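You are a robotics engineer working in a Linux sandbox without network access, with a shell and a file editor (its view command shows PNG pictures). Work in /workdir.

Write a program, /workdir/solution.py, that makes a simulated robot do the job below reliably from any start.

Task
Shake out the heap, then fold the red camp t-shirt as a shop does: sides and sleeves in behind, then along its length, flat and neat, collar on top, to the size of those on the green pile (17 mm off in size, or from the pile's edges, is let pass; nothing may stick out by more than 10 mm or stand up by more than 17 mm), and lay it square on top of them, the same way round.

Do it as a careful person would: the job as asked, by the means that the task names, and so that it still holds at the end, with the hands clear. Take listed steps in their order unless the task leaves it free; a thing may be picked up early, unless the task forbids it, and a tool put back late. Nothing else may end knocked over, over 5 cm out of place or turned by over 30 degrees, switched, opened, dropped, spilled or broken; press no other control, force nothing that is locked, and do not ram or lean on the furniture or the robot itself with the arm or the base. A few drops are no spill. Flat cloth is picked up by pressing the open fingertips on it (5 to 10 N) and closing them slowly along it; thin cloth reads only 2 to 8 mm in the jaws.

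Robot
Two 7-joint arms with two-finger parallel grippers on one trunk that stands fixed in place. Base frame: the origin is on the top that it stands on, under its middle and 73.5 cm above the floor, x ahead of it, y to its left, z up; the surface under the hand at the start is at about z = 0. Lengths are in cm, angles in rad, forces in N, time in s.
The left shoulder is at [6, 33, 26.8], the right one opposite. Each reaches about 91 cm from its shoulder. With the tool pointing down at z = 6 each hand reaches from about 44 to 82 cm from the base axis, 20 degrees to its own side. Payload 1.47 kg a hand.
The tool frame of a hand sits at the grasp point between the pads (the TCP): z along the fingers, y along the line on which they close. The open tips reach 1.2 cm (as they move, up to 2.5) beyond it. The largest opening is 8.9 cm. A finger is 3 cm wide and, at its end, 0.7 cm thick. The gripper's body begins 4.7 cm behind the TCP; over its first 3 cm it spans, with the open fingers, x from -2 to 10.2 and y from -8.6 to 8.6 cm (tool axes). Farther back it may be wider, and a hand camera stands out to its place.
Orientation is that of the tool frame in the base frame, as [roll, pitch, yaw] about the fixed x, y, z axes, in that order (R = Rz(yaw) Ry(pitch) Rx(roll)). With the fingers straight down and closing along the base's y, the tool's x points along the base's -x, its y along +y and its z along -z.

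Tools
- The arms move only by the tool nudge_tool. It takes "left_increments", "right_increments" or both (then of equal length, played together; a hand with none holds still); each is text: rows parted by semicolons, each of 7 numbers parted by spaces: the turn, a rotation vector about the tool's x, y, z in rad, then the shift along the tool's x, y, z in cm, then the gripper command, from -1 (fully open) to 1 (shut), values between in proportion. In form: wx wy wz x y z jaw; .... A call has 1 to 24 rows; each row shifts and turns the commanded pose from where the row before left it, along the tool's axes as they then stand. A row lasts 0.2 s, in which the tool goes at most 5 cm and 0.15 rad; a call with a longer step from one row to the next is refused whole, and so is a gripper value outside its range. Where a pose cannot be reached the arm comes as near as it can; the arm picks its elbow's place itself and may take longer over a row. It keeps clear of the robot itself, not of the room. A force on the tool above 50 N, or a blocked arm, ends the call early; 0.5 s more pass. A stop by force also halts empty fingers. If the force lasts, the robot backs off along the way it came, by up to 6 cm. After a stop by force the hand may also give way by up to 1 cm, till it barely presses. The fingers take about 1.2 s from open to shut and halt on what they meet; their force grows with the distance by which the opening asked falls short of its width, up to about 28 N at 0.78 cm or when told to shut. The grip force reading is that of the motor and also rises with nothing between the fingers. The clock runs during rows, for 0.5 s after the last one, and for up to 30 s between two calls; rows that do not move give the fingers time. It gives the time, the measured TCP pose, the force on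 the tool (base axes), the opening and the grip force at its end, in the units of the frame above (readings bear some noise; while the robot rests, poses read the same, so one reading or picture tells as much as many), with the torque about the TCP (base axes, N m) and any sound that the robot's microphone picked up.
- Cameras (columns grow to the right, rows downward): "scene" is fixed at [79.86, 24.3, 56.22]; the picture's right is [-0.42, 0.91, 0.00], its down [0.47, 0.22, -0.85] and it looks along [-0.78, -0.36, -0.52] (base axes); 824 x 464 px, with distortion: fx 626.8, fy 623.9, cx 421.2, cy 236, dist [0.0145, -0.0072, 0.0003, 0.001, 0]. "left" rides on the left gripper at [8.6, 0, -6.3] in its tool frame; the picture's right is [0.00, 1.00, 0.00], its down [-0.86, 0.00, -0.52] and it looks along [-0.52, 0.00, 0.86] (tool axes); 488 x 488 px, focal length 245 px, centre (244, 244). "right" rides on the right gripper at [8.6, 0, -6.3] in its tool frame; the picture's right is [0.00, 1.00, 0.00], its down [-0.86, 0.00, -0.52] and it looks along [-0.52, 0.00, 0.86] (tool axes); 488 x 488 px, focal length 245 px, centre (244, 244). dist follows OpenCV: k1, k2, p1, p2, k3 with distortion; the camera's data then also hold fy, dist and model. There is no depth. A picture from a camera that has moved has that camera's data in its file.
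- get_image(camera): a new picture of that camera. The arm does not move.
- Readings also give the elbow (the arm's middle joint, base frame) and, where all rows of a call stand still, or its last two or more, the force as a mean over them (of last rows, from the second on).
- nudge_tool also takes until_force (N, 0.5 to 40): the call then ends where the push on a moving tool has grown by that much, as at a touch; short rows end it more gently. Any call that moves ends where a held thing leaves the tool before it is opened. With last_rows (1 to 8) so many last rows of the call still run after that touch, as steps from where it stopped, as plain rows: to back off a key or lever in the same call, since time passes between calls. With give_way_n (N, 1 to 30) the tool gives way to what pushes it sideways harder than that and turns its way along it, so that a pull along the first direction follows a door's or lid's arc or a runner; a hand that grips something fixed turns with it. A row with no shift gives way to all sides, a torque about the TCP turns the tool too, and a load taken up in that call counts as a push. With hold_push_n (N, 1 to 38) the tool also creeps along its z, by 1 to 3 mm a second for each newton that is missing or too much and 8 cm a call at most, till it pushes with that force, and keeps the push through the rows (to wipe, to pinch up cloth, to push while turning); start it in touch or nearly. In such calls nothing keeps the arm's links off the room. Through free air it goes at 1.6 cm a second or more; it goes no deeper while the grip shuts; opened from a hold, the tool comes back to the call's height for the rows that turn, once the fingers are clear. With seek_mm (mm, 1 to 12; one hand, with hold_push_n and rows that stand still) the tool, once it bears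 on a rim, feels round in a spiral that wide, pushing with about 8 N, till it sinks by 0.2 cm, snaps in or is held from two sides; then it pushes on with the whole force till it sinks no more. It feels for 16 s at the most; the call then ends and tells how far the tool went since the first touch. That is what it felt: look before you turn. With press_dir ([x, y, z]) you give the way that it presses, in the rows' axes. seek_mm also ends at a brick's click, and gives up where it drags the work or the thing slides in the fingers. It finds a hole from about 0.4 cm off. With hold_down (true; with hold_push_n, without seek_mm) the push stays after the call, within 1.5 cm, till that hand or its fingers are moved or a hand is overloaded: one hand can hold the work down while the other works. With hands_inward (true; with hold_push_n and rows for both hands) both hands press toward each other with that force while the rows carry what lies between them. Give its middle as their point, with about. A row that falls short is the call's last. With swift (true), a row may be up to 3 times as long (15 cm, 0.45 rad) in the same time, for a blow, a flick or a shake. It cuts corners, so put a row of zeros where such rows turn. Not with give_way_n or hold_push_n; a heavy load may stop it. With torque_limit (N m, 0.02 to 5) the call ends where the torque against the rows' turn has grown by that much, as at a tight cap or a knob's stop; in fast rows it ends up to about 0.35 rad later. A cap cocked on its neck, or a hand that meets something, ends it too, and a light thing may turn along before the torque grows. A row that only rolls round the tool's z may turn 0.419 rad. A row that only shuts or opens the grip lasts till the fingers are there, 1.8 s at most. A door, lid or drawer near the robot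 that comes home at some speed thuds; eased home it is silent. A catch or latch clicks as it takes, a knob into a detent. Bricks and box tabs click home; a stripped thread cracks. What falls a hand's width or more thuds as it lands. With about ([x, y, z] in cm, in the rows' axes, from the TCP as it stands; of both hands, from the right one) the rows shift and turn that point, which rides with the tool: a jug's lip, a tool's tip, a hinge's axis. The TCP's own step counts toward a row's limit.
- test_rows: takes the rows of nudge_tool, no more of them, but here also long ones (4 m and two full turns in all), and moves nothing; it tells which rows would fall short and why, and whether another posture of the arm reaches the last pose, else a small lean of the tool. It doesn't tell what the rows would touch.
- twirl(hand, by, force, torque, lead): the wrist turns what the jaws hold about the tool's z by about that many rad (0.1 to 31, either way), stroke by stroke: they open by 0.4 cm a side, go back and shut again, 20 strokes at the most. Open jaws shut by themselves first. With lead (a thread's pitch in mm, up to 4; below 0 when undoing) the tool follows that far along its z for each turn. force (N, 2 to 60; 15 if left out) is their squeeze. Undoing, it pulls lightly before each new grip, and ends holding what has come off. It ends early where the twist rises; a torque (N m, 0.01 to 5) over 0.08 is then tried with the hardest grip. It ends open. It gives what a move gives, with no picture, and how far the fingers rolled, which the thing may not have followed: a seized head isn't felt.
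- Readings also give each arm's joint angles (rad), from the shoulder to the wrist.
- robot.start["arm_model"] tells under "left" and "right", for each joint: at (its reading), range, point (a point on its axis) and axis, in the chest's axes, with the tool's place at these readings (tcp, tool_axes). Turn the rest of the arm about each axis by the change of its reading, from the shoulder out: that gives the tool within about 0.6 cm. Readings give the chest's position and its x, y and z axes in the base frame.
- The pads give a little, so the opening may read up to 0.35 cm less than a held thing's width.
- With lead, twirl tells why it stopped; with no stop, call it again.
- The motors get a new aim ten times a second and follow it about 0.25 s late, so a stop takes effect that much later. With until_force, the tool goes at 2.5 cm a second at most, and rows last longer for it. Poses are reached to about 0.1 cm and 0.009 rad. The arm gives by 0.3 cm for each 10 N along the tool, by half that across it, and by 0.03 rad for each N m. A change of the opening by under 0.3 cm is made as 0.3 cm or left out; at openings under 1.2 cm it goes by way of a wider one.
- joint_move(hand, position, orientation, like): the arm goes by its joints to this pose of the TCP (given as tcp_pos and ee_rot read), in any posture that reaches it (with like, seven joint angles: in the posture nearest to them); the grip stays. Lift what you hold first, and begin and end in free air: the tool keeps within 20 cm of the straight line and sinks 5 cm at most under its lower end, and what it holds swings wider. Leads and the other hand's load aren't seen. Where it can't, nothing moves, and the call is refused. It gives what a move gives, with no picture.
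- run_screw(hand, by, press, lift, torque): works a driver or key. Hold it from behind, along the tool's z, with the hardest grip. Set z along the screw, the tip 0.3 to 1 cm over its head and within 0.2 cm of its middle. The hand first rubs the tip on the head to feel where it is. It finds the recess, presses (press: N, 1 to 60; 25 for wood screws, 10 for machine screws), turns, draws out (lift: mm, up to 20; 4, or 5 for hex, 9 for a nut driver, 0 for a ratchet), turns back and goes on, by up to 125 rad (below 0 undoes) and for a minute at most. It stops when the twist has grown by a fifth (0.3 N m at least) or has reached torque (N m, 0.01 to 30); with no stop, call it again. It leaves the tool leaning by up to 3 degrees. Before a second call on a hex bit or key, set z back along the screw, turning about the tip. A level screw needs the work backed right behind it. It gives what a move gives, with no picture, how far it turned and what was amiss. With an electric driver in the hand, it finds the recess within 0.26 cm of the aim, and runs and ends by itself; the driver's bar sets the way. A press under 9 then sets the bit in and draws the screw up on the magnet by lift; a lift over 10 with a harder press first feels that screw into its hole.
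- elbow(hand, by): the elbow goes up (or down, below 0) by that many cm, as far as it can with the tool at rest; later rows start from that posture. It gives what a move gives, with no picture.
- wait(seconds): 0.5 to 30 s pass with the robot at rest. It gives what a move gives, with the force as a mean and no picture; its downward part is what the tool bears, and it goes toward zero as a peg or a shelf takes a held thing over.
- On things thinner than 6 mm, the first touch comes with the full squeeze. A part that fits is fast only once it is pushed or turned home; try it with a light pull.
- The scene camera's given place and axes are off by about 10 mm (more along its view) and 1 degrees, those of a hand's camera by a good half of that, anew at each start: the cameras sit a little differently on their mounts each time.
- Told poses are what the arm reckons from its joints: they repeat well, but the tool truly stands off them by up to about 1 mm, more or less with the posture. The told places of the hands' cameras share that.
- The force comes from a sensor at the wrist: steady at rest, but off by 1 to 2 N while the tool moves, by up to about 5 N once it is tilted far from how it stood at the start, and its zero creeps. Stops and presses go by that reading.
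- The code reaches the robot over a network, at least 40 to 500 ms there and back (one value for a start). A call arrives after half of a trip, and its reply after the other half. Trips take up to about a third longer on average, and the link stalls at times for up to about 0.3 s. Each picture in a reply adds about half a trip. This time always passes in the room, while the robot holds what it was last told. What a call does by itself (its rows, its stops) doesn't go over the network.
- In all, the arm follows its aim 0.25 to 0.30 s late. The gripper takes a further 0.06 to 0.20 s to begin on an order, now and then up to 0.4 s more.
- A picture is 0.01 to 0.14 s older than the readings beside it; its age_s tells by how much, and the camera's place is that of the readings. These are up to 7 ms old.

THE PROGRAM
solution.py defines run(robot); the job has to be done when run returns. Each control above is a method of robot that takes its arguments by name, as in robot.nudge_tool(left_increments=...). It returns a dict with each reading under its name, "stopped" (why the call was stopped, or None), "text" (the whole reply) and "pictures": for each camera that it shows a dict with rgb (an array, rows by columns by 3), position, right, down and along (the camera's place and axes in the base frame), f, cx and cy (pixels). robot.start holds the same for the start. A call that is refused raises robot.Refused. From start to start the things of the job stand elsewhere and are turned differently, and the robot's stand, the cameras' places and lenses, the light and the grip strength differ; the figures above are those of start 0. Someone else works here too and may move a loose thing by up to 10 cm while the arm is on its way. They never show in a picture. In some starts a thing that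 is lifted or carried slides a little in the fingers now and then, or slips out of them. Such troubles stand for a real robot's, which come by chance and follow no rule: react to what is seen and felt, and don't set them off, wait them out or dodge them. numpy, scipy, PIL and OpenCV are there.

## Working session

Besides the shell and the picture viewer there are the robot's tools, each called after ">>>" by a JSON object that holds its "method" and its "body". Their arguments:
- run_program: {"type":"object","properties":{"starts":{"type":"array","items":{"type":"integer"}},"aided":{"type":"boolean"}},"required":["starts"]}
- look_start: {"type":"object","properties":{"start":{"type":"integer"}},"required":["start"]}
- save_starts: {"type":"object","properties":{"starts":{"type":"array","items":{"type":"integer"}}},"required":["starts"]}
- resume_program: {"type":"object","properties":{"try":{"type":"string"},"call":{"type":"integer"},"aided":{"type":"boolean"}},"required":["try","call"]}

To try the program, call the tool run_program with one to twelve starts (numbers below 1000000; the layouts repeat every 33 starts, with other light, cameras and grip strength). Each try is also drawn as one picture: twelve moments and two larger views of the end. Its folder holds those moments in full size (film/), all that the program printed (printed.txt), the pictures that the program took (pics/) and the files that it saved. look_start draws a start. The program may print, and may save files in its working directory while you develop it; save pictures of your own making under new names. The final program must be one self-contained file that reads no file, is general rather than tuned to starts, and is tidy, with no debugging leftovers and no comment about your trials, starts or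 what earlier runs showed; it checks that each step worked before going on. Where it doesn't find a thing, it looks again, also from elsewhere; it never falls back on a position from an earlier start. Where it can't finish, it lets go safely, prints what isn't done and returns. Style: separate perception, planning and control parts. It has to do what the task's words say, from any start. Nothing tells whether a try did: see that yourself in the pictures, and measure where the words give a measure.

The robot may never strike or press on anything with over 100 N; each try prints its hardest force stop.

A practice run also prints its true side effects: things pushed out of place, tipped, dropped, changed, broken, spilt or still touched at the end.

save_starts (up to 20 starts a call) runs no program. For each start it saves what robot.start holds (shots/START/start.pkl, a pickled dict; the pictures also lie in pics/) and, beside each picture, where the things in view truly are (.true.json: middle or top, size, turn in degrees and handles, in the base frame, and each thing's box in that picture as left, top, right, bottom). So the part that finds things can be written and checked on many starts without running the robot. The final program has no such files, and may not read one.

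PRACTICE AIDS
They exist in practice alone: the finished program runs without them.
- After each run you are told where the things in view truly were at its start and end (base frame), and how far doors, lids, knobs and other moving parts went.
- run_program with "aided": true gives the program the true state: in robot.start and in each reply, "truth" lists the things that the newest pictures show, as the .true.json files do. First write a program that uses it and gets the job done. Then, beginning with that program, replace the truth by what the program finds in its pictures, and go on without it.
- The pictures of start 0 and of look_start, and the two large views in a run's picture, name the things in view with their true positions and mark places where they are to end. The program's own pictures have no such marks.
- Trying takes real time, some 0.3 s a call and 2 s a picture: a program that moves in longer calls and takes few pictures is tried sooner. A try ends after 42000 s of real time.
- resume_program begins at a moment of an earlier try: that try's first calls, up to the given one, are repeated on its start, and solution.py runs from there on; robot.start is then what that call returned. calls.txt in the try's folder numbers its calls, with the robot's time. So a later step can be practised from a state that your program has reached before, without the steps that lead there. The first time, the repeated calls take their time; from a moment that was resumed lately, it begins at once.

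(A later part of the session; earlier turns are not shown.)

```bash
cd /workdir; cat src/d0_pose.py src/d1_sites.py src/d2_moves.py
```

```text
# ---------------------------------------------------------------- planning: hand poses

FINGER = 2.5  # the nearly shut fingertips reach this far beyond the TCP
CLEAR_HEIGHT = 16.0  # free hands travel at least this high
ELBOW_ROOM = 20.0  # hands nearer to each other than this have to mind each other's wrists
WRIST_REACH = 62.5
NO_LEAN = np.zeros(2)


def leaning(lean):
    return Rotation.from_rotvec([lean[1], -lean[0], 0]).as_matrix()


@dataclass
class Pose:
    """A hand's fingertips, its turn about the vertical, the way its fingers lean, and its opening.

    The camera stands out opposite to the yaw's direction, and the fingers close across it.
    """
    tip: np.ndarray
    yaw: float
    lean: np.ndarray
    gap: float

    @property
    def xy(self):
        return self.tip[:2]

    def axes(self):
        return leaning(self.lean) @ Rotation.from_rotvec([0, 0, self.yaw]).as_matrix() @ np.diag([-1.0, 1.0, -1.0])

    def tcp(self):
        return self.tip - FINGER * self.axes()[:, 2]

    def blend(self, to, share):
        return Pose(*(a + (b - a) * share for a, b in zip(vars(self).values(), vars(to).values())))

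    def rows_to(self, to, step, turn):
        swing = abs(to.yaw - self.yaw) + np.linalg.norm(to.lean - self.lean)
        way = np.linalg.norm(to.tip - self.tip) + FINGER * np.linalg.norm(to.lean - self.lean)
        return math.ceil(max(way / step, swing / turn) - 1e-6)

    def footprint(self):
        return Box(self.xy, direction(self.yaw), self.gap + 1.4, 3.0).corners()

    def shifted(self, xy=(0.0, 0.0), z=0.0, **changes):
        return replace(self, tip=self.tip + [*xy, z], **changes)


def easy_yaw(hand, xy):
    """The yaw in the middle of the wrist's range; the camera then faces away from the shoulder."""
    return heading(np.asarray(xy[:2]) - SHOULDER[hand]) + SIDE[hand] * math.pi


def wrist_turn(hand, pose):
    return SIDE[hand] * (pose.yaw - easy_yaw(hand, pose.xy))


def posture(hand, pose):
    """Joint angles near which the arm holds a pose with its elbow up."""
    return [-SIDE[hand] * heading(pose.xy - SHOULDER[hand]), -0.3, 0.0, 2.1, 0.0, 1.3, float(wrist_turn(hand, pose))]


def camera_yaw(hand, xy, camera):
    """The yaw with which the camera stands out the given way."""
    return near_angle(heading(-camera), easy_yaw(hand, xy), 2 * math.pi)


def wrist_place(hand, tip, lean):
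    """Where the wrist stands, seen from the shoulder."""
    away, tilt = np.asarray(tip[:2]) - SHOULDER[hand], np.linalg.norm(lean)
    bend = lean @ unit(away)
    xy = away - unit(lean) * 27.2 * math.sin(tilt) - unit(away) * 7.6 * math.cos(bend)
    return np.array([*xy, tip[2] + 27.2 * math.cos(tilt) - 7.6 * math.sin(bend) - 26.8])


def reach_lean(hand, tip, wanted):
    """The lean nearest to the wanted one that keeps the wrist within the arm's reach."""
    away = np.asarray(tip[:2]) - SHOULDER[hand]
    out = unit(away)
    for extra in sorted(range(-70, 76), key=abs):
        lean = wanted + out * rad(extra)
        wrist, nearest = wrist_place(hand, tip, lean), 12.5 + 4.0 * np.clip(lean @ out / rad(8), 0, 1)
        if wrist[:2] @ out > 6.0 and nearest < np.linalg.norm(wrist) < WRIST_REACH:
            return lean
    return out * rad(60 if np.linalg.norm(away) > 40 else -30)


def pose_at(hand, xy, z, yaw, gap=0.0, lean=NO_LEAN):
    tip = np.array([xy[0], xy[1], z], float)
    return Pose(tip, yaw, reach_lean(hand, tip, lean), gap)


def moved(hand, pose, xy=(0.0, 0.0), z=0.0, gap=None):
    """A shifted pose that stays within reach."""
    return pose_at(hand, pose.xy + xy, pose.tip[2] + z, pose.yaw, pose.gap if gap is None else gap, pose.lean)


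def parted(poses, width):
    """The hands, if there are two, at least this far apart."""
    if len(poses) < 2:
        return poses
    span = poses[LEFT].xy - poses[RIGHT].xy
    spare = max(width - np.linalg.norm(span), 0.0) / 2
    return {hand: moved(hand, pose, SIDE[hand] * spare * unit(span)) for hand, pose in poses.items()}


def abreast(wanted):
    """The wanted poses brought within reach; a wrist gives way where the other one then leans toward it."""
    poses = {hand: moved(hand, pose) for hand, pose in wanted.items()}
    for hand, neighbour in permutations(wanted, 2):
        span = wanted[neighbour].xy - wanted[hand].xy
        crowding = (moved(neighbour, wanted[neighbour]).lean - wanted[neighbour].lean) @ unit(span)
        if crowding > 0 and np.linalg.norm(span) < ELBOW_ROOM:
            poses[hand] = moved(hand, replace(wanted[hand], lean=wanted[hand].lean + 1.3 * crowding * unit(span)))
    return poses


def view_pose(hand, xy, height, yaw):
    """The pose in which a hand's camera looks down past its fingers, as nearly over a place as the arm allows."""
    away = np.asarray(xy) - SHOULDER[hand]
    pose = Pose(np.zeros(3), yaw, -direction(yaw) * rad(13.5), 4.0)
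    for radius in np.arange(max(np.linalg.norm(away), 22.0), 21.0, -1.0):
        pose.tip = [*(SHOULDER[hand] + unit(away) * radius), height] - pose.axes() @ [8.6, 0.0, -6.3 - FINGER]
        if np.linalg.norm(wrist_place(hand, pose.tip, pose.lean)) < WRIST_REACH - 2.5:
            break
    return pose


def parked(hand):
    xy = np.array([27.0, SIDE[hand] * 47.0])
    return pose_at(hand, xy, 28, easy_yaw(hand, xy), 4.0)


LOOKOUTS = [(36, -28), (36, 28), (56, 0), (24, 0), (36, -52), (36, 52)]
SURVEY = [{hand: view_pose(hand, (x, SIDE[hand] * y), z, SIDE[hand] * rad(yaw)) for hand in HANDS}
          for x, y, z, yaw in [(30, 30, 56, 100), (42, 20, 58, 180), (35, 38, 60, 180), (41, 22, 46, 260)]]


# ---------------------------------------------------------------- planning: where to work


class Room:
    """The free part of the table, as maps of the distance to its edges and to what stands on it."""

    def __init__(self, table, pile):
        self.table, self.pile = table, pile
        self.to_edge = clearance(table)
        self.to_pile = -clearance(replace(pile, width=21.0, length=26.0).mask())
        self.to_shoulder = {hand: distance_map(SHOULDER[hand]) for hand in HANDS}
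        self.to_robot = np.minimum(np.minimum(*self.to_shoulder.values()) - 6.0, distance_map([0, 0]) - 4.5)

    def admits(self, legs):
        """Whether the hands stay off the robot's post, and the fingers off the pile's sides."""
        return all(np.linalg.norm(pose.xy) > 11 and (pose.tip[2] > PILE_TOP or sample(self.to_pile, pose.footprint()).min() > 0.3)
                   for leg in legs for pose in leg.values())

    def can_pinch(self, points, hand, margin):
        return ((sample(self.to_edge, points) > 0) & (sample(self.to_pile, points) > 1.5 + margin)
                & (sample(self.to_robot, points) > 7 + margin) & (sample(self.to_shoulder[hand], points) < 80 - margin))

    def first_grips(self, cloth, way, hand):
        """The farthest tips in a way that a hand can pinch, then the cloth's middle; each with the height under it."""
        for margin in (0.0, 3.0, 7.0):
            corner = cloth.corner(lambda points: 0.5 * points @ way - 100 * ~self.can_pinch(points, hand, margin))
            if self.can_pinch(corner[0][None], hand, margin)[0]:
                yield corner, 0.0
        middle = GRID.reshape(-1, 2)[np.argmax(np.minimum(clearance(cloth.mask), self.to_edge))]
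        yield (middle, np.zeros(2)), PILE_TOP * float(sample(self.to_pile, middle[None])[0] < 3)

    def reach_needs(self, hand, points, weight=1.0, gap=8.5):
        radius = self.to_shoulder[hand]
        return [(self.to_robot, gap, 2 * weight, points), (radius, 20.0, 0.1 * weight, points),
                (-radius, -80.0, weight, points), (-radius, -71.0, 0.1 * weight, points)]

    def airing_site(self, failed):
        """Where the shirt is trailed and draped while it is opened out; its centre lies between the hands."""
        drape = np.vstack([dense(mirrored([[26, -1], [18, 31]]), 4.0), [[0, 15]]])
        needs = [(self.to_edge, 2.0, 0.5, [[25, 0], [-25, 0], [17, 33], [-17, 33]]),
                 (self.to_edge, 2.0, 0.2, [[24, 15], [-26, 15]]), (self.to_edge, 7.0, 0.02, drape),
                 (self.to_pile, 1.0, 0.5, drape), (self.to_pile, 6.0, 0.02, drape),
                 (self.to_pile, 3.0, 0.3, [[24, 15], [17, 32]]), (self.to_robot, 2.0, 1.0, drape)]
        for hand in HANDS:
            needs += self.reach_needs(hand, [[SIDE[hand] * 23, -1], [SIDE[hand] * 14, 32]])
        return best_site(needs + self.reach_needs(RIGHT, [[24, 0], [24, 15]], 0.5), failed)

    def folding_site(self, failed):
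        """Where the shirt is laid flat and folded; its centre is where the hands hold the hem."""
        shirt = OUTLINE[::3] - [0, 2]
        body, top = np.vstack([shirt[shirt[:, 1] < 31], [[0, 14], [0, 26]]]), shirt[shirt[:, 1] >= 31]
        tips, shoulders, corners = mirrored([[26, 29]]), mirrored([[9, 39.5]]), mirrored([[HALF_WIDTH, 1], [HALF_WIDTH, 5]])
        needs = [(self.to_edge, 1.0, 3.0, tips), (self.to_edge, 4.0, 0.1, tips),
                 (self.to_edge, 2.0, 0.04, top), (self.to_edge, -2.0, 2.5, shoulders - [0, 1.8]),
                 (self.to_pile, 1.5, 2.0, np.vstack([body, tips])), (self.to_pile, 5.0, 0.1, np.vstack([body, tips])),
                 (self.to_pile, 4.5, 3.0, corners), (self.to_pile, 2.0, 1.5, shoulders), (self.to_pile, 1.0, 1.0, top),
                 (self.to_robot, 3.0, 2.0, body), (self.to_robot, 14.0, 0.02, body), (self.to_robot, 15.0, 0.2, [[0, 3]])]
        for hand in HANDS:
            grips = np.array([[14, -1], [0, 5], [-15, 3], [23, 29], [-6, 29], [7, 38]]) * [SIDE[hand], 1]
            cramped = np.array([[15, 3], [23, 28]]) * [SIDE[hand], 1]
            needs += self.reach_needs(hand, grips, gap=6.5) + [(self.to_shoulder[hand], 21.0, 0.3, cramped)]
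        return best_site(needs, failed)


def best_site(needs, failed):
    """The frame that best meets the needs: (map, least value, weight, points in the frame).

    Frames like those at which the work has failed count as a little worse.
    """
    centres = np.stack(np.meshgrid(np.arange(8.0, 36), np.arange(-40.0, 25), indexing="ij"), -1).reshape(-1, 2)
    best = (math.inf, None)
    for turn in rad(4) * np.arange(-12, 13):
        axes = np.array([perp(direction(turn)), direction(turn)])
        cost = 10 * turn ** 2 + 0.003 * np.abs(centres - [21, -4]).sum(1)
        for field, least, weight, points in needs:
            cell = to_cell(centres[:, None] + np.asarray(points) @ axes).round().astype(int)
            value = field[cell[..., 1].clip(0, MAP_SHAPE[0] - 1), cell[..., 0].clip(0, MAP_SHAPE[1] - 1)]
            cost += weight * np.maximum(least - value, 0).max(1) ** 2
        for site in failed:
            unlike = ((centres - site.centre) ** 2).sum(1) / 8 + ((turn - heading(site.ahead)) / 0.1) ** 2
            cost += (0.15 * cost + 0.01) * np.exp(-unlike)
        if cost.min() < best[0]:
            best = (cost.min(), Frame(centres[np.argmin(cost)], axes[1]))
    return best[1]


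# ---------------------------------------------------------------- planning: grips and paths

CORNER_HANG, HEM_HANG = 32.0, 40.0  # how far the shirt hangs down from two far corners, and from its hem
PACKET_HANG, SCOOP = 15.0, rad(22)  # the packet is gripped this far from its fold, with the fingers leaning in
SHOULDER_LINE = LENGTH - 0.6  # how far the corners of a flat strip's collar end lie from its hem

# How the fingers come out from under a side, as (out, up): smoothing the packet's top, or sparing the strip's flaps.
UNHOOK = [(0.7, 0.3), (1.5, 0.8), (4.5, 0.8), (5.0, 5.0)]
SLIP_OUT = [(0.7, 0.3), (1.5, 1.2), (3.5, 3.5), (4.0, 5.0)]


@dataclass
class Pinch:
    """Where the open fingers press on the cloth, and how far the hand travels while they shut."""
    xy: np.ndarray
    travel: np.ndarray
    yaw: float
    gap: float
    lean: np.ndarray
    hover: float
    floor: float = 0.0

    def above(self, hand, z):
        return pose_at(hand, self.xy, self.floor + z, self.yaw, self.gap, self.lean)

    def shut(self, hand):
        return self.above(hand, 0.3).shifted(self.travel[:2], gap=0.0)


def edge_pinch(edge, inward, yaw, inset, hover=0.6, scoop=0.0):
    """The inner finger holds the cloth down while the outer one sweeps its edge up against it."""
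    gap = inset + 1.5
    travel = np.array([*inward * (gap / 2 - 0.15), -0.3 * gap * math.sin(scoop)])
    return Pinch(edge + inward * (inset - gap / 2), travel, yaw, gap, inward * scoop, hover)


def corner_pinch(hand, corner, yaw, depth, floor=0.0):
    """Both fingers gather the cloth behind a corner; a leaning hand closes where they stand level."""
    tip, inward = corner
    xy = tip + inward * (2.0 + depth)
    if np.linalg.norm(reach_lean(hand, [*xy, floor], NO_LEAN)) > rad(4):
        yaw = near_angle(easy_yaw(hand, xy), yaw, math.pi)
    return Pinch(xy, np.array([*0.6 * direction(yaw), 0.0]), yaw, 4.0, NO_LEAN, 1.2, floor)


def side_scoops(cloth, box, along, pitch, depth):
    """Pinches that reach under both sides of a folded shirt."""
    pinches = {}
    for hand in HANDS:
        edge = cloth.edge(box.at(0, along), box.outward(hand))
        pinch = edge_pinch(edge, -box.outward(hand), camera_yaw(hand, edge, box.ahead), 3.3 + depth, 1.5, SCOOP)
        pinches[hand] = replace(pinch, lean=pinch.lean + box.ahead * pitch)
    return pinches


@dataclass
class Move:
    """Pinches, and the legs that follow from the poses in which the hands then are."""
    pinches: dict
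    path: Callable

    def overhead(self):
        return {hand: pinch.above(hand, CLEAR_HEIGHT) for hand, pinch in self.pinches.items()}

    def hover(self, z=0.0):
        return {hand: pinch.above(hand, pinch.hover + z) for hand, pinch in self.pinches.items()}

    def preview(self):
        held = {hand: pinch.shut(hand) for hand, pinch in self.pinches.items()}
        return [self.hover(), held] + self.path(held)

    def suits_wrists(self):
        return all(abs(wrist_turn(hand, pose)) < 3.0 for leg in self.preview() for hand, pose in leg.items())


def arc(held, ends, rise, steps=10):
    """Legs over half an ellipse from the held poses to the end poses, as a fold needs them."""
    def pose(hand, share):
        start, end = held[hand], ends[hand]
        plain = start.blend(end, share)
        xy = start.xy + (end.xy - start.xy) * (1 - math.cos(math.pi * share)) / 2
        z = plain.tip[2] + rise * np.linalg.norm(end.xy - start.xy) / 2 * math.sin(math.pi * share)
        return Pose(np.array([*xy, z]), plain.yaw, plain.lean, 0.0)

    return [abreast({hand: pose(hand, (i + 1) / steps) for hand in held}) for i in range(steps)]


def line_yaws(places, site):
    """Yaws that close across the line between two places and keep the wrists in range on to the site."""
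    line = heading(places[LEFT] - places[RIGHT])
    turn = near_angle(heading(perp(site.ahead)) - line, 0.0, 2 * math.pi)
    return {hand: near_angle(line, (easy_yaw(hand, xy) + easy_yaw(hand, site.at(SIDE[hand] * 16, 6)) - turn) / 2, math.pi)
            for hand, xy in places.items()}


def line_poses(site, held, width, along, z):
    """Both hands on a line across the site, turned along with the cloth that they hold."""
    across = heading(perp(site.ahead))
    turn = near_angle(across - heading(held[LEFT].xy - held[RIGHT].xy), 0.0, 2 * math.pi)
    poses = {}
    for hand in HANDS:
        yaw, easy = near_angle(across, held[hand].yaw + turn, math.pi), easy_yaw(hand, site.at(SIDE[hand] * 18, 12))
        poses[hand] = pose_at(hand, site.at(SIDE[hand] * width / 2, along), z,
                              yaw if abs(yaw - easy) < 2.3 else near_angle(yaw, easy, math.pi))
    return poses


def hoist(site, hang):
    """The path that lifts what two hands hold until it hangs free over the site."""
    def path(held):
        width = np.linalg.norm(held[LEFT].xy - held[RIGHT].xy)
        return [{hand: moved(hand, pose, z=7) for hand, pose in held.items()},
                line_poses(site, held, width, 22, hang + 9)]

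    return path


def lay_legs(site, held, width, hang):
    """Legs that lay the hanging cloth down toward the robot and draw it a little, to smooth it."""
    return [line_poses(site, held, width - less, along, z)
            for less, along, z in [(0.8, hang + 4, hang + 3), (0.8, hang, hang - 2), (0.8, 4, 3), (1.8, 0, 0.8)]]


def sweep_off(way):
    """How opening fingers leave an edge that they have laid down: how far out and how far up."""
    return [(-0.6, 0.0), (way, 0.0), (way + 1, 3.0)]


def retreats(hand, pose, way, steps, room):
    """Ways for an opening hand to leave the cloth by the given steps; the last one goes straight up."""
    *sweeps, upward = ([{hand: moved(hand, pose, share * out * way, up, gap=2.0)} for out, up in steps]
                       for share in (1.0, 0.6, 0.3, 0.0))
    return [*filter(room.admits, sweeps), upward]


def corner_lifts(corners, site, hang, depth):
    """Ways to take two corners and hang the shirt from them."""
    corners = dict(zip(HANDS, sorted(corners, key=lambda corner: -site.local(corner[0])[0])))
    yaws = line_yaws({hand: tip for hand, (tip, _) in corners.items()}, site)
    for turn in (0.0, 0.8, -0.8):
        yield Move({hand: corner_pinch(hand, corners[hand], yaws[hand] + turn * SIDE[hand], depth) for hand in HANDS},
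                   hoist(site, hang))


def hem_lifts(cloth, hem, site, depth):
    """Ways to take the hem beside its corners and hang the shirt from it."""
    edges = {}
    for hand in HANDS:
        out = perp(hem.ahead) * SIDE[hand] * np.sign(hem.ahead @ site.ahead)
        edges[hand] = cloth.edge(cloth.edge(hem.at(0, 2), out) - 1.8 * out, -hem.ahead)
    yaws = line_yaws(edges, site)
    for flipped in ((), (RIGHT,), (LEFT,)):
        turned = {hand: yaw - (hand in flipped) * math.copysign(math.pi, yaw - easy_yaw(hand, edges[hand]))
                  for hand, yaw in yaws.items()}
        yield Move({hand: edge_pinch(edges[hand], hem.ahead, turned[hand], 3.0 + depth) for hand in HANDS},
                   hoist(site, HEM_HANG))


def bundle_lifts(cloth, way, site, room, depth):
    """Ways for one hand, the right one if it can, to take a tip and to lift the shirt clear over the site."""
    for hand in (RIGHT, LEFT):
        for (corner, floor), turn in product(room.first_grips(cloth, way, hand), (0.0, 0.8, -0.8)):
            easy = (easy_yaw(hand, corner[0]) + easy_yaw(hand, site.at(0, 14))) / 2

            def path(held, hand=hand, easy=easy):
                yaw = near_angle(heading(perp(site.ahead)), (held[hand].yaw + 2 * easy) / 3, math.pi)
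                return [{hand: moved(hand, held[hand], z=14)}, {hand: pose_at(hand, site.at(8, 15), 56, yaw)}]

            yaw = near_angle(heading(corner[1]) + turn, easy, math.pi)
            yield Move({hand: corner_pinch(hand, corner, yaw, depth, floor)}, path)


def trail_legs(site, yaw):
    """Legs that trail the hanging shirt across the site and end clear of the arm's base."""
    swerve = max(range(12), key=lambda more: min(np.linalg.norm(site.at(-28, 16 + more) - SHOULDER[RIGHT]), 16.0))
    return [{RIGHT: pose_at(RIGHT, site.at(across, 16 + share * swerve), z, yaw)}
            for across, share, z in [(30, 0.0, 52), (-20, 0.85, 5), (-28, 1.0, 2)]]


def put_down_legs(hand, pose, site):
    """Legs that bring whatever one hand still holds back onto the table."""
    yaw = easy_yaw(hand, site.at(0, 15))
    return [{hand: moved(hand, pose, z=max(0.0, 30 - pose.tip[2]))}] + [
        {hand: pose_at(hand, site.at(SIDE[hand] * across, 15), z, yaw)} for across, z in [(-8, 54), (14, 3)]]


def tip_lifts(corner, holding, site, depth):
    """Ways for the left hand to take the far tip of what the right one holds, and to hang the shirt from both."""
    yaw = line_yaws({LEFT: corner[0], RIGHT: holding.xy}, site)[LEFT]
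    for turn in (0.0, 0.8, -0.8):
        yield Move({LEFT: corner_pinch(LEFT, corner, yaw + turn, depth)},
                   lambda held: hoist(site, CORNER_HANG)({**held, RIGHT: holding}))


def cuff_place(cloth, frame, side, start, room):
    """The first place on a sleeve's edge, from start toward the hem, that lies on the table and clear of the pile."""
    out = frame.outward(side)
    places = np.array([cloth.edge(start - down * frame.ahead, out, 0.8) for down in np.arange(0, 7, 1.5)])
    spare = np.minimum(sample(room.to_edge, places) - 0.5, sample(room.to_pile, places + 2.2 * out) - 1.8)
    return places[np.argmax(np.minimum(spare, 0))]


def sleeve_pulls(cloth, spread, room, depth):
    """Ways to draw both sleeves out to where they belong."""
    frame, edges, goals = spread.frame(), {}, {}
    for hand in HANDS:
        start = sleeve_tip(cloth, spread, hand) - 1.5 * frame.ahead
        edges[hand] = cuff_place(cloth, frame, hand, start, room)
        down = (start - edges[hand]) @ frame.ahead
        goals[hand] = spread.at(SIDE[hand] * (22.6 - 0.75 * down), max(30.6 - down, frame.local(edges[hand])[1] - 2.0))

    def path(held):
        return [{hand: moved(hand, pose, z=0.7) for hand, pose in held.items()},
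                {hand: pose_at(hand, goals[hand], 0.7, pose.yaw) for hand, pose in held.items()}]

    for camera in (frame.ahead, -frame.ahead):
        yield Move({hand: edge_pinch(edge, -frame.outward(hand), camera_yaw(hand, edge, camera),
                                     np.clip(abs(frame.local(edge)[0]) - HALF_WIDTH, 1.7, 2.2) + depth)
                    for hand, edge in edges.items()}, path)


def side_folds(cloth, spread, side, parts, half_width, room, depth):
    """Ways to fold the named parts of one side over the back, the best one first.

    Where the robot is in the way, the hand at the hem grips farther up and leans its wrist away.
    """
    frame, alone = spread.frame(), len(parts) == 1
    out, line = frame.outward(side), frame.at(SIDE[side] * half_width, 0)
    cuff = cuff_place(cloth, frame, side, spread.at(SIDE[side] * SLEEVE_TIP[0], SLEEVE_TIP[1] - 0.7), room)
    for hands, (along, pitch), tilt in product(((side, other(side)), (other(side), side)),
                                               ((3.0, 0), (5.0, 0), (5.0, 14), (8.0, 14)), (1.0, 0.5, 0.0)):
        hem = cloth.edge(spread.at(SIDE[side] * HALF_WIDTH, along), out)
        # edge, inset and lean; then at the end: height, slack and added lean
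        plans = {"sleeve": (cuff, 2.2, NO_LEAN, 2.1, 0.3 if alone else 0.6, out * rad(15) * tilt),
                 "hem": (hem, 1.8, -frame.ahead * rad(pitch), 2.2, -1.0 if alone else 1.1 - 0.2 * along, out * rad(30) * tilt)}
        shares = {hand: plans[part] for hand, part in zip(hands, parts)}

        def path(held, shares=shares):
            ends = {hand: Pose(np.array([*(held[hand].xy + out * (2 * (line - held[hand].xy) @ out + slack)), z]),
                               held[hand].yaw, lean + added, 0.0)
                    for hand, (_, _, lean, z, slack, added) in shares.items()}
            return arc(held, ends, 0.7)

        move = Move({hand: replace(edge_pinch(edge, -out, camera_yaw(hand, edge, frame.ahead), inset + depth), lean=lean)
                     for hand, (edge, inset, lean, *_) in shares.items()}, path)
        if all(pose.lean @ out < rad(10) for pose in move.hover().values()):  # or the outer finger passes over the edge
            yield move


def overhang(strip, room):
    """How far the strip's shoulders reach beyond the table's edge."""
    shoulders = [strip.end(-1) + SHOULDER_LINE * strip.ahead + 7.5 * strip.outward(hand) for hand in HANDS]
    return -sample(room.to_edge, shoulders).min()


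def draws_ahead(strip, room):
    """How far to draw the strip ahead so that its packet lies on the table and clear of the shoulders, best first."""
    def cramp(draw):
        sides = np.array([strip.end(-1) + draw * strip.ahead + 9.5 * strip.outward(hand) for hand in HANDS])
        near = 30.0 - min(np.linalg.norm(side - SHOULDER[hand]) for hand, side in zip(HANDS, sides))
        over = 1.0 - sample(room.to_edge, sides + 18 * strip.ahead).min()
        return max(near, 0) + 3 * max(over, 0) + 3 * max(24 - sides[:, 0].mean(), 0) + 0.2 * draw

    return sorted([0, *range(3, 26, 2)], key=cramp)[:6]


def strip_pleats(cloth, strip, room, depth):
    """Ways to draw the strip to where it is best folded and then to take its shoulders back onto the table."""
    back = overhang(strip, room) + 2.5
    along = SHOULDER_LINE - max(back + 1.0, 8.0) - strip.length / 2
    for draw, pitch in product(draws_ahead(strip, room), (0, -8, 8)):
        def path(held, draw=draw):
            return [carry_poses(strip, strip, held, ahead, z, 0, 0) for ahead, z in
                    [(0, 1.0), (draw, 1.0), (draw - 3, 3.5), (-back + 2, 3.5), (-back, 1.5)]]

        yield Move(side_scoops(cloth, strip, along, rad(pitch), depth), path)


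def length_folds(cloth, strip, room, depth):
    """Ways to fold the collar end over the hem so that the packet is as long as the pile; a pleat is drawn out first.

    The pinches take the flaps along, and the hands come down in a straight line: so the sleeves do not swing out.
    """
    ahead, hem = strip.ahead, Frame(strip.end(-1), strip.ahead)
    edges = {hand: cloth.edge(cloth.edge(strip.end(1) - 5 * ahead, strip.outward(hand)) - 1.8 * strip.outward(hand), ahead, 0.5)
             for hand in HANDS}
    pleat = SHOULDER_LINE - np.mean([hem.local(edge)[1] for edge in edges.values()])
    crease = LENGTH - 2.2 - room.pile.length
    draws = sorted(draws_ahead(strip, room), key=lambda draw: draw * (pleat > 2))
    # the sides to which the cameras stand out, and how far the wrists lean apart
    stances = [(HANDS, 0), (HANDS, 5), *(((side, side), apart) for apart in (9, 12) for side in (RIGHT, LEFT))]
    for (cameras, apart), draw, tilt in product(stances, draws, (20, 10)):
        leans = {hand: -strip.outward(hand) * rad(apart) for hand in HANDS}

        def path(held, draw=draw, tilt=tilt, leans=leans):
            starts = {hand: moved(hand, pose, ahead * (draw + pleat), 1.0 if draw else 0.0) for hand, pose in held.items()}
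            ends, astray = {}, hem.local((held[LEFT].xy + held[RIGHT].xy) / 2)[0]
            for hand, pose in held.items():
                across, along = hem.local(pose.xy)
                end = hem.at(across - astray, draw + 2 * crease - along - pleat)
                ends[hand] = Pose(np.array([*end, 1.6]), pose.yaw, leans[hand] + ahead * rad(tilt), 0.0)
            rise = arc(starts, ends, 0.87, 14)
            legs = rise[:7] + rise[-1:]
            return [starts] + legs if draw else legs[min(max(round(pleat / 2), 0), 3):]

        yield Move({hand: replace(edge_pinch(edge, -ahead, camera_yaw(hand, edge, strip.outward(camera)), 4.0 + depth, 1.2),
                                  lean=leans[hand]) for (hand, edge), camera in zip(edges.items(), cameras)}, path)


def carry_poses(frame, packet, held, along, z, pitch, roll):
    """The hands as they gripped the packet, were it at frame and shifted along it; their wrists stay apart."""
    turn = near_angle(heading(frame.ahead) - heading(packet.ahead), 0.0, 2 * math.pi)
    lean, poses = frame.ahead * pitch + perp(frame.ahead) * roll, {}
    for hand in (LEFT, RIGHT):
        wanted = lean - frame.outward(hand) * SCOOP
        xy = frame.at(*(packet.local(held[hand].xy) + [0, along]))
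        poses[hand] = pose_at(hand, xy, z, held[hand].yaw + turn, 0.0, wanted)
        lean = lean + poses[hand].lean - wanted
    return poses


def packet_lifts(cloth, packet, depth):
    """Ways to scoop up the packet by its sides, near the collar, and to let it hang."""
    def path(held):
        return [carry_poses(packet, packet, held, along, z, 0, 0) for along, z in
                [(5, 8), (PACKET_HANG - 3, PACKET_HANG - 1), (PACKET_HANG - 3, PACKET_HANG + 10)]]

    for pitch in (0, -8, 8):
        yield Move(side_scoops(cloth, packet, packet.length / 2 - PACKET_HANG, rad(pitch), depth), path)


def stackings(packet, held, pile):
    """Paths that lay the hanging packet on the pile, from its fold on; held is where it was gripped."""
    for pitch in (0, -15, 15, -30):
        for roll in (0, -15, 15):
            yield [carry_poses(pile, packet, held, along, PILE_TOP + z, rad(pitch), rad(roll)) for along, z in
                   [(PACKET_HANG, PACKET_HANG + 4), (PACKET_HANG, PACKET_HANG + 1), (1.9, 5.4), (-0.1, 1.3)]]


def pat_places(pile):
    """Where the stacked shirt is patted flat: from the chest outward, and once more where the sleeves lie."""
    rows = [(along, (-6.3, 0.0, 6.3)) for along in (-2.0, -7.3, 3.5, 9.0)]
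    rows += [(along, (-6.8, -2.8, 2.8, 6.8)) for along in (0.7, -4.6)]
    return [pile.at(across * (-1) ** i, along) for i, (along, row) in enumerate(rows) for across in row]


def pat_poses(hand, pile, places):
    """A hand's poses level with the pile's top; a leaning hand is turned so that its fingertips stand level."""
    easy = easy_yaw(hand, pile.centre)
    upright = all(not reach_lean(hand, [*xy, PILE_TOP], NO_LEAN).any() for xy in places)
    yaw = near_angle(heading(pile.ahead), easy, math.pi)
    return [pose_at(hand, xy, PILE_TOP, yaw if upright else easy_yaw(hand, xy), 3.0) for xy in places]
```

```bash
cd /workdir; cat dev/scoop.py; python3 dev/scoop.py 2>&1 | tail -80; ls; ls runs 2>/dev/null | tail -20
```

```text
import re,glob,numpy as np
"scoop gaps against how far the hem corners have moved from the neck afterwards"
for d in sorted(glob.glob('/workdir/runs/0[345]*')):
    try: L=open(d+'/log.txt').read().split('\n')
    except: continue
    last=None;st=None
    for i,l in enumerate(L):
        m=re.match(r'\[(\d+)\] look \S+ (\S+) (\[.*\])',l)
        if m:
            t=eval(m.group(3)); last=t
            if st and 'peek' not in m.group(2):
                dist=lambda t:np.array([np.linalg.norm(np.array(c[:2])-t[1][:2]) for c in t[0]])
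                res=[x[3:].replace(' cm off','') for x in L[i:i+200] if x.startswith('##') and 'tops' not in x][:3]
                print(d[-12:].replace('start',''),st[0],'gaps',st[1],'hem-neck',dist(st[2])[:2].round(1),'moved',(dist(t)-dist(st[2])).round(1),'top',t[3],[r[:22] for r in res]); st=None
        if ' stack/carry' in l:
            g=lambda l:[float(x) for x in re.findall(r' g([\d.]+)',l)]
            if not st:
                j=max(k for k in range(i) if 'take/take' in L[k] or 'take' in L[k].split()[1]); st=[l.split()[0],[g(L[j]),g(l)],last]
/031_35 [158] gaps [[0.57, 0.39], [0.47, 0.36]] hem-neck [8.1 8.2] moved [-0.1 -0.6 -0.5 -1.1] top 8.7 ['the size: 1.1', 'the place on the pile:', 'The red shirt lies fol']
/032_62 [164] gaps [[0.52, 0.36], [0.52, 0.36]] hem-neck [2.6 2. ] moved [8.  0.7 5.8 6.2] top 9.9 ['the size: 3.6', 'an edge: 1.7', 'the place on the pile:']
/034_14 [28] gaps [[0.67, 0.75], [0.64, 0.72]] hem-neck [9.8 9.4] moved [-1.6 -1.3 -0.6 -0.4] top 9.3 ['the size: 1.3', 'an edge: 0.4', 'the place on the pile:']
/035_67 [164] gaps [[0.72, 0.65], [0.68, 0.58]] hem-neck [ 9.3 11.8] moved [-2.  -1.9  1.4 -1.9] top 9.7 ['the size: 3.3', 'an edge: 1.3', 'the place on the pile:']
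/035_68 [149] gaps [[0.67, 0.63], [0.61, 0.53]] hem-neck [7.6 7.7] moved [-0.7 -1.  -0.8 -1.6] top 9.6 ['the size: 0.6', 'an edge: 0.5', 'the place on the pile:']
/035_72 [164] gaps [[0.73, 0.63], [0.69, 0.63]] hem-neck [6.6 8.9] moved [ 0.5  0.9  0.9 -0.1] top 9.8 ['the size: 1.3', 'an edge: 0.4', 'the place on the pile:']
/035_81 [291] gaps [[0.83, 0.65], [0.83, 0.65]] hem-neck [8.2 9.1] moved [-0.6 -0.  -0.5 -0.6] top 8.7 ['the size: 1.3', 'an edge: 0.4', 'Starting again: the sh']
/035_87 [169] gaps [[0.64, 0.68], [0.52, 0.64]] hem-neck [9.2 8.3] moved [-1.2 -1.  -0.  -0.8] top 8.9 ['the size: 0.9', 'an edge: 1.1', 'the place on the pile:']
/036_41 [197] gaps [[0.88, 0.64], [0.88, 0.51]] hem-neck [ 8.2 10.5] moved [ 1.4 -1.   0.   0.2] top 9.1 ['an edge: 0.3', 'the size: 0.5', 'the place: 1.9']
/036_43 [261] gaps [[0.68, 0.68], [0.65, 0.65]] hem-neck [8.6 9.7] moved [-0.7 -0.1  0.  -0.7] top 8.7 ['an edge: 0.4', 'the size: 1.6', 'Starting again: the si']
/036_55 [327] gaps [[0.64, 0.64], [0.64, 0.51]] hem-neck [6.9 6.5] moved [ 0.1  0.2 -0.2  0.8] top 8.8 ['an edge: 0.3', 'the size: 0.4', 'the place: 0.9']
/036_63 [386] gaps [[0.52, 0.6], [0.48, 0.56]] hem-neck [10.5 12.7] moved [-1.3 -0.9  3.4 -0.6] top 8.9 ['an edge: 0.7', 'the size: 1.1', 'the place: 1.6']
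038_101 [225] gaps [[0.66, 0.62], [0.66, 0.51]] hem-neck [8.4 4.4] moved [1.6 2.8 3.4 3.7] top 8.9 ['an edge: 0.4', 'the size: 0.6', 'the place: 0.7']
038_103 [353] gaps [[0.36, 0.69], [0.36, 0.64]] hem-neck [7.2 6.3] moved [ 1.  -0.2 -2.6  1.2] top 8.7 ['an edge: 1.5', 'the size: 2.1', 'the place: 1.6']
038_111 [241] gaps [[0.68, 0.49], [0.68, 0.46]] hem-neck [10.4 11. ] moved [ 5.9 -0.1  2.2  4. ] top 9.2 ['an edge: 1.1', 'the size: 4.0', 'the place: 2.9']
038_113 [228] gaps [[0.59, 0.65], [0.56, 0.59]] hem-neck [8.5 9.9] moved [-1.3 -0.9  0.4 -2.2] top 10.0 ['an edge: 0.5', 'the size: 0.4', 'the place: 0.6']
038_114 [417] gaps [[0.27, 0.71], [0.27, 0.68]] hem-neck [ 8. 11.] moved [-2.1 -2.3 -1.  -1.4] top 9.1 ['an edge: 0.5', 'the size: 2.3', 'the place: 1.5']
038_116 [211] gaps [[0.68, 0.65], [0.68, 0.55]] hem-neck [ 9.1 11.1] moved [-0.5 -0.3 -0.4 -0.6] top 8.5 ['an edge: 0.7', 'the size: 2.2', 'the place: 1.4']
038_117 [215] gaps [[0.68, 0.6], [0.65, 0.53]] hem-neck [6.4 4.1] moved [0.9 3.1 3.2 2.3] top 9.9 ['an edge: 0.8', 'the size: 2.5', 'the place: 1.6']
038_119 [327] gaps [[0.68, 0.52], [0.68, 0.49]] hem-neck [6.7 7. ] moved [-0.3 -0.8 -0.8 -0.2] top 9.1 ['an edge: 0.4', 'the size: 1.4', 'the place: 1.2']
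038_120 [219] gaps [[0.72, 0.6], [0.68, 0.56]] hem-neck [8.3 6.8] moved [ 0.1 -0.1  0.2  1.2] top 9.3 ['an edge: 0.3', 'the size: 0.5', 'the place: 0.9']
038_124 [287] gaps [[0.84, 0.42], [0.8, 0.34]] hem-neck [10.3  9.9] moved [-1.8 -1.3 -0.8 -1.3] top 9.2 ['an edge: 0.6', 'the size: 3.3', 'the place: 1.9']
038_129 [219] gaps [[0.56, 0.65], [0.43, 0.65]] hem-neck [9.6 9. ] moved [-1.2 -2.3 -3.  -0.1] top 8.7 ['an edge: 0.8', 'the size: 0.6', 'the place: 0.7']
038_130 [218] gaps [[0.68, 0.48], [0.68, 0.48]] hem-neck [8.7 8.4] moved [5.3 0.3 6.4 2.2] top 9.2 ['an edge: 0.8', 'the size: 1.5', 'the place: 2.5']
041_132 [202] gaps [[0.73, 0.53], [0.69, 0.49]] hem-neck [6.  2.2] moved [-0.7 -0.4  1.6 -0.6] top 9.3 ['an edge: 0.3', 'the size: 1.3', 'the place: 1.6']
041_132 [482] gaps [[0.69, 0.73], [0.63, 0.69]] hem-neck [3.4 4.8] moved [-0.1 -0.1 -0.1 -0.7] top 8.8 ['an edge: 0.4', 'the size: 0.9', 'the place: 1.0']
041_136 [225] gaps [[0.46, 0.76], [0.23, 0.68]] hem-neck [6.4 6.9] moved [-3.7  0.2 -8.8 -5.2] top 7.1 ['laid out: 1.00 sleeves']
041_136 [530] gaps [[0.61, 0.76], [0.61, 0.68]] hem-neck [4.6 3.8] moved [-0.8  0.4  0.4  0.2] top 8.9 ['an edge: 0.5', 'the size: 1.5', 'the place: 0.9']
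041_137 [255] gaps [[0.72, 0.68], [0.68, 0.65]] hem-neck [4.4 9.2] moved [-0.3 -0.1 -0.1 -0.1] top 9.4 ['an edge: 0.4', 'the size: 1.0', 'the place: 1.1']
041_137 [530] gaps [[0.68, 0.8], [0.65, 0.72]] hem-neck [5.4 5.3] moved [ 0.  -0.1  0.2 -0.2] top 8.9 ['an edge: 0.5', 'the size: 0.5', 'the place: 0.8']
041_141 [247] gaps [[0.68, 0.73], [0.65, 0.73]] hem-neck [2.6 7.2] moved [-0.2  0.   0.1 -0.1] top 9.0 ['an edge: 0.3', 'the size: 0.8', 'the place: 0.5']
041_141 [484] gaps [[0.76, 0.76], [0.73, 0.73]] hem-neck [3.5 3.7] moved [0.5 0.9 0.6 0.4] top 8.9 ['an edge: 0.2', 'the size: 0.8', 'the place: 0.9']
041_144 [422] gaps [[0.68, 0.44], [0.68, 0.4]] hem-neck [5.4 8.2] moved [ 5.2 -1.7  1.6  1.2] top 10.0 ['an edge: 0.7', 'the size: 1.8', 'the place: 2.4']
041_148 [185] gaps [[0.78, 0.59], [0.71, 0.56]] hem-neck [4.1 3.1] moved [0.8 0.9 1.1 1. ] top 9.0 ['an edge: 0.6', 'the size: 1.3', 'the place: 2.1']
041_148 [453] gaps [[0.59, 0.78], [0.53, 0.71]] hem-neck [4.  4.1] moved [ 0.6 -0.3  0.1 -0.6] top 9.1 ['an edge: 0.4', 'the size: 1.0', 'the place: 0.9']
041_150 [215] gaps [[0.68, 0.52], [0.65, 0.49]] hem-neck [9.  6.4] moved [-1.1 -1.4 -1.7 -0.9] top 8.6 ['an edge: 0.9', 'the size: 1.0', 'the place: 1.2']
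041_156 [217] gaps [[0.72, 0.68], [0.64, 0.64]] hem-neck [4.3 7.7] moved [-0.3  0.7  0.3  0.2] top 9.5 ['an edge: 0.2', 'the size: 1.5', 'the place: 0.8']
041_156 [455] gaps [[0.4, 0.92], [0.36, 0.88]] hem-neck [3.4 6.3] moved [ 0.   0.3  0.4 -0.6] top 8.8 ['an edge: 0.3', 'the size: 0.6', 'the place: 1.3']
041_157 [274] gaps [[0.68, 0.44], [0.65, 0.44]] hem-neck [5.7 5.7] moved [13.8 -0.3 -4.   2.3] top 9.4 ['an edge: 1.0', 'the size: 2.7', 'the place: 2.0']
041_157 [566] gaps [[0.61, 0.68], [0.61, 0.68]] hem-neck [6.3 2.8] moved [ 2.7 22.8 -1.4 -0.4] top 10.5 ['an edge: 1.8', 'the size: 3.5', 'the place: 2.5']
041_160 [256] gaps [[0.68, 0.8], [0.64, 0.72]] hem-neck [4.2 5.5] moved [-0.   0.3  0.4 -0. ] top 9.1 ['an edge: 0.3', 'the size: 0.4', 'the place: 0.8']
041_162 [311] gaps [[0.72, 0.72], [0.68, 0.68]] hem-neck [4.8 6.1] moved [ 0.4 -0.3 -0.1 -0.2] top 8.5 ['an edge: 0.4', 'the size: 0.7', 'the place: 0.6']
041_163 [388] gaps [[0.76, 0.65], [0.68, 0.61]] hem-neck [4.1 4.9] moved [ 1.9 -0.7 -0.3  1.5] top 9.2 ['an edge: 0.5', 'the size: 1.6', 'the place: 1.6']
045_183 [218] gaps [[0.6, 0.77], [0.55, 0.72]] hem-neck [6.7 7.4] moved [-1.3  0.3 -0.2 -1.6] top 8.8 ['an edge: 0.3', 'the size: 0.8', 'the place: 1.1']
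045_185 [270] gaps [[0.65, 0.65], [0.65, 0.6]] hem-neck [7.1 6.1] moved [-0.6 -0.4 -0.3 -0.7] top 9.5 ['an edge: 0.4', 'the size: 1.0', 'the place: 1.1']
045_186 [318] gaps [[0.63, 0.56], [0.43, 0.56]] hem-neck [7.5 5.7] moved [-0.6 -0.3  1.3 -0.1] top 10.4 ['an edge: 0.8', 'the size: 0.8', 'the place: 0.8']
045_190 [326] gaps [[0.7, 0.62], [0.7, 0.62]] hem-neck [5.8 5.6] moved [ 0.1 -0.9 -0.2 -0.3] top 8.9 ['an edge: 0.8', 'the size: 0.1', 'the place: 0.6']
045_196 [245] gaps [[0.74, 0.35], [0.66, 0.31]] hem-neck [8.5 5.5] moved [-0.2 -1.2 -2.3 -1. ] top 9.5 ['an edge: 0.5', 'the size: 0.1', 'the place: 2.8']
045_197 [216] gaps [[0.85, 0.61], [0.82, 0.61]] hem-neck [5.7 6. ] moved [0.2 0.6 0.1 0.4] top 8.7 ['an edge: 0.3', 'the size: 0.1', 'the place: 0.5']
045_197 [548] gaps [[0.65, 0.41], [0.61, 0.41]] hem-neck [7.3 4.9] moved [-0.3 -1.8 -2.  -1.6] top 9.1 ['an edge: 0.3', 'the size: 0.4', 'the place: 1.0']
045_210 [293] gaps [[0.56, 0.73], [0.53, 0.69]] hem-neck [5.3 5.8] moved [ 0.2 -0.4  0.2  0.2] top 9.2 ['an edge: 0.5', 'the size: 1.1', 'the place: 1.1']
045_216 [405] gaps [[0.81, 0.59], [0.78, 0.47]] hem-neck [4.3 5.9] moved [ 0.8 -0.1  0.2  0.2] top 8.6 ['an edge: 0.3', 'the size: 0.6', 'the place: 0.8']
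045_223 [382] gaps [[0.84, 0.48], [0.84, 0.45]] hem-neck [5.1 7. ] moved [ 7.9 -0.2  3.2 10.7] top 10.5 ['an edge: 1.1', 'Starting again: an edg', 'CAP']
052_240 [258] gaps [[0.71, 0.61], [0.71, 0.54]] hem-neck [6.4 8. ] moved [-0.3 -0.  -0.3  0.4] top 9.3 ['an edge: 0.2', 'the size: 0.5', 'the place: 0.6']
052_243 [225] gaps [[0.82, 0.82], [0.74, 0.66]] hem-neck [5.1 4.5] moved [-0.3 -0.2 -0.  -0.3] top 9.0 ['an edge: 1.0', 'Starting again: an edg', 'CAP']
052_253 [222] gaps [[0.68, 0.84], [0.6, 0.76]] hem-neck [4.9 6.9] moved [0.  0.2 0.5 0.2] top 8.4 ['an edge: 0.5', 'the size: 0.5', 'the place: 0.8']
052_256 [229] gaps [[0.68, 0.68], [0.65, 0.68]] hem-neck [6.7 5. ] moved [-0.8 -0.  -0.1 -0.3] top 9.2 ['an edge: 0.3', 'the size: 0.1', 'the place: 0.3']
052_261 [228] gaps [[0.95, 0.72], [0.92, 0.68]] hem-neck [5.7 6.2] moved [0.6 0.7 0.7 0.3] top 8.8 ['an edge: 0.3', 'the size: 0.0', 'the place: 1.1']
052_268 [452] gaps [[0.76, 0.76], [0.72, 0.68]] hem-neck [8.8 6.1] moved [-0.8 -0.7 -0.9 -0.8] top 9.1 ['an edge: 0.4', 'the size: 0.6', 'the place: 1.1']
052_276 [259] gaps [[0.84, 0.6], [0.8, 0.56]] hem-neck [6.6 7.2] moved [-0.1 -0.   0.3  0.1] top 8.9 ['an edge: 0.3', 'the size: 0.1', 'the place: 1.1']
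__pycache__
dev
mk.sh
old
pics
runs
shots
solution.py
src
start0
052_start253
052_start256
052_start261
052_start262
052_start268
052_start276
052_start295
053_start1
054_start1000
054_start1001
054_start1002
054_start1003
054_start1004
054_start1005
054_start1006
054_start1007
054_start1008
054_start1009
054_start1010
054_start1011
```

```bash
cd /workdir; ls runs/054_start1009 runs/045_start223; wc -l runs/054_start1009/calls.txt; grep -n "hold_push" runs/054_start1009/calls.txt | cut -c1-160; head -3 runs/054_start1009/calls.txt | cut -c1-200; tail -2 runs/054_start1009/calls.txt | cut -c1-200; ls -d runs/0[45]* | tr '\n' ' '; cat dev/spy.py dev/wrap.py dev/cap.py; ls dev
```

```text
runs/045_start223:
calls.txt
film
film.png
log.txt
pics
printed.txt
rec.pkl
solution.py

runs/054_start1009:
calls.txt
film
film.png
pics
printed.txt
solution.py
292 runs/054_start1009/calls.txt
1 2.1 s joint_move
2 4.2 s joint_move
3 4.4 s get_image
291 537.9 s get_image
292 540.0 s joint_move
runs/040_start111 runs/040_start113 runs/041_start132 runs/041_start136 runs/041_start137 runs/041_start141 runs/041_start144 runs/041_start148 runs/041_start150 runs/041_start156 runs/041_start157 runs/041_start160 runs/041_start162 runs/041_start163 runs/042_start0 runs/042_start1 runs/042_start2 runs/042_start3 runs/042_start5 runs/042_start8 runs/043_start0 runs/043_start1 runs/043_start2 runs/043_start3 runs/043_start5 runs/043_start8 runs/044_start1 runs/045_start169 runs/045_start177 runs/045_start183 runs/045_start185 runs/045_start186 runs/045_start190 runs/045_start196 runs/045_start197 runs/045_start202 runs/045_start210 runs/045_start216 runs/045_start223 runs/046_start1 runs/047_start1 runs/048_start1 runs/049_start1 runs/050_start1 runs/051_start1 runs/052_start235 runs/052_start240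 runs/052_start243 runs/052_start247 runs/052_start249 runs/052_start253 runs/052_start256 runs/052_start261 runs/052_start262 runs/052_start268 runs/052_start276 runs/052_start295 runs/053_start1 runs/054_start1000 runs/054_start1001 runs/054_start1002 runs/054_start1003 runs/054_start1004 runs/054_start1005 runs/054_start1006 runs/054_start1007 runs/054_start1008 runs/054_start1009 runs/054_start1010 runs/054_start1011 import pickle as _pk, time as _tm, sys as _sys
class Spy:
    "development wrapper: logs calls and truth to files"
    def __init__(s,robot):
        s.r=robot; s.start=robot.start; s.Refused=robot.Refused; s.n=0; s.t0=_tm.time(); s.f=open("log.txt","w"); s.rec=[]; s.truth=None; s.pile=None; s.notes={}
        s.take(robot.start); s.rec.append(dict(n=0,kind="start",truth=robot.start.get("truth"),notes=s.notes))
    def take(s,rep):
        for t in rep.get("truth") or []:
            if "red" in t["name"]: s.truth=t
            if "green" in t["name"] and t["centre"][2]>3: s.pile=t
    def log(s,*a): s.f.write(" ".join(map(str,a))+"\n"); s.f.flush()
    def tag(s):
        f=_sys._getframe(2); names=[]
        while f and f.f_code.co_name!="run":
            if f.f_code.co_name not in("move","picture","<listcomp>","<dictcomp>","<genexpr>"): names.append(f.f_code.co_name)
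            f=f.f_back
        return "/".join(names[:2][::-1])
    def __getattr__(s,name):
        fn=getattr(s.r,name)
        def call(**kw):
            try: rep=fn(**kw)
            except s.Refused as e:
                s.log(f"[-] REFUSED {name} {s.tag()}",kw.get("hand"),[round(x) for x in kw.get("position",[])],str(e)[:100]); raise
            s.n+=1; s.take(rep); tag=s.tag()
            if name=="get_image":
                s.log(f"[{s.n}] look {kw['camera']} {tag}",s.truth and [s.truth[k] for k in("own_corners","neck","lies_open","top_z")])
                s.rec.append(dict(n=s.n,kind="look",tag=tag,cam=kw["camera"],truth=rep.get("truth")))
                _pk.dump(s.rec,open("rec.pkl","wb"))
            elif name=="test_rows":
                s.log(f"[{s.n}] test {tag}",*[k[0]+" "+v[v.find("("):][:110] for k,v in rep.items() if "fall short" in k])
            elif "t" in rep:
                s.log(f"[{s.n}] {tag} t={rep['t']} real={_tm.time()-s.t0:.0f}",*[f"| {h[0]} {[round(x,1) for x in rep[h+'_tcp_pos']]} F{rep[h+'_wrist_force']} g{rep[h+'_finger_gap']} e{rep[h+'_elbow'][2]:.0f} j{rep[h+'_joint angles'][2]:.1f},{rep[h+'_joint angles'][6]:.1f}".replace(", ",",") for h in ("left","right")],
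                      "STOP "+str(rep["stopped"])[:150] if rep["stopped"] else "",*[l[:220] for l in rep["text"].split("\n") if "short" in l or "sound" in l or "slid" in l])
            return rep
        return call
_run, _Job = run, Job
class Cap(Exception): pass
class Job(_Job):
    def real(s): return _tm.time()-s.hands.robot.t0
    def survey(s):
        super().survey(); r=s.hands.robot
        r.notes.update(mounts=s.mounts,table=np.packbits(s.table))
    def note(s):
        s.hands.robot.notes.update(pile=vars(s.room.pile),airing=vars(s.airing),folding=s.folding and vars(s.folding))
    def lay_flat(s):
        s.note(); super().lay_flat()
    def open_out(s):
        s.note()
        if s.real()>NEW_CAP: raise Cap
        super().open_out()
    def shirt(s,*a,**k):
        if s.real()>CAP: raise Cap
        return super().shirt(*a,**k)
    def demand(s,what,error,limit):
        print(f"{what}: {error:.1f} cm off")
        if STRICT: return super().demand(what,error,limit)
    def flat_shirt(s,*a):
        c,share=super().flat_shirt(*a)
        if s.spread and _sys._getframe(1).f_code.co_name=="smooth_out": print(f"laid out: {share:.2f} sleeves {sleeve_cover(c,s.spread,s.table):.2f}, length {np.linalg.norm(s.spread.axes[1]):.3f}")
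        return c,share
    def release(s,ways,steps):
        if _sys._getframe(1).f_code.co_name in("fold_parts","fold_length","stack"): s.peek(list(ways))
        super().release(ways,steps)
    def peek(s,hands):
        for h in hands: s.hands.picture(h)
    def scan(s,xy,height,turn,base):
        for k in (0,-1,1):
            hand=LEFT if xy[1]>14 else RIGHT
            s.hands.travel({hand:view_pose(hand,xy+k*base*perp(direction(turn)),height,SIDE[hand]*math.pi+turn)}); s.hands.picture(hand)
    def stack(s,depth):
        super().stack(depth); s.note()
    def flatten(s):
        pat,r,zs=s.hands.pat,s.hands.robot,[]
        top=lambda: zs.append(r.truth and r.truth["top_z"])
        def logged(hand,pose):
            ok=pat(hand,pose)
            if ok: s.hands.picture(hand); top()
            return ok
        top(); s.hands.pat=logged
        try: super().flatten()
        finally: s.hands.pat=pat; print("tops",*zs)
    def inspect(s):
        super().inspect(); P=s.room.pile
        if SCAN: s.scan(P.centre,38,heading(P.ahead),9)
        print("DONE",round(s.hands.time()))
        if s.real()<NEW_CAP: raise Setback("once more")
def run(robot):
    global print
    robot=Spy(robot); print=lambda *a: robot.log("##",*a)
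    try: _run(robot)
    except Cap: print("CAP")
    except Exception:
        import traceback; print("CRASH",traceback.format_exc())
    finally: _pk.dump(robot.rec,open("rec.pkl","wb"))
NEW_CAP,CAP,STRICT,SCAN=8000,13800,True,False
air.py
al.py
base.py
cap.py
cl.py
cmp.py
cost.py
db.py
dbg.py
dr.py
e1.py
e2.py
e3.py
e4.py
e5.py
ed.py
ev.sh
f1.py
f2.py
fb.py
feas.py
fin.py
fin2.py
fit.py
fl.py
flap.py
fs.py
g1.py
geo.py
gl.py
gr.py
h0.py
h1.py
held.py
hh.py
hm.py
hw.py
j1.py
keys.py
lay.py
layouts.pkl
lf.py
lg.sh
lib.py
m.png
m1.png
m2.png
mkl.py
mkp3.py
mkp6.py
mkres.py
mock.py
mont.py
pe.py
perc.py
pk.py
probe.py
probe2.py
probe3.py
probe4.py
probe5.py
probe6.py
r1.py
reg.py
res.py
s1.py
s2.py
scoop.py
sh.py
show.py
side.py
sites.py
sites2.py
sl.py
spy.py
st.py
survey.pkl
sv.py
sv2.py
t1.py
t2.py
tab.py
tf.py
tp.py
tq.py
vis.py
wrap.py
```

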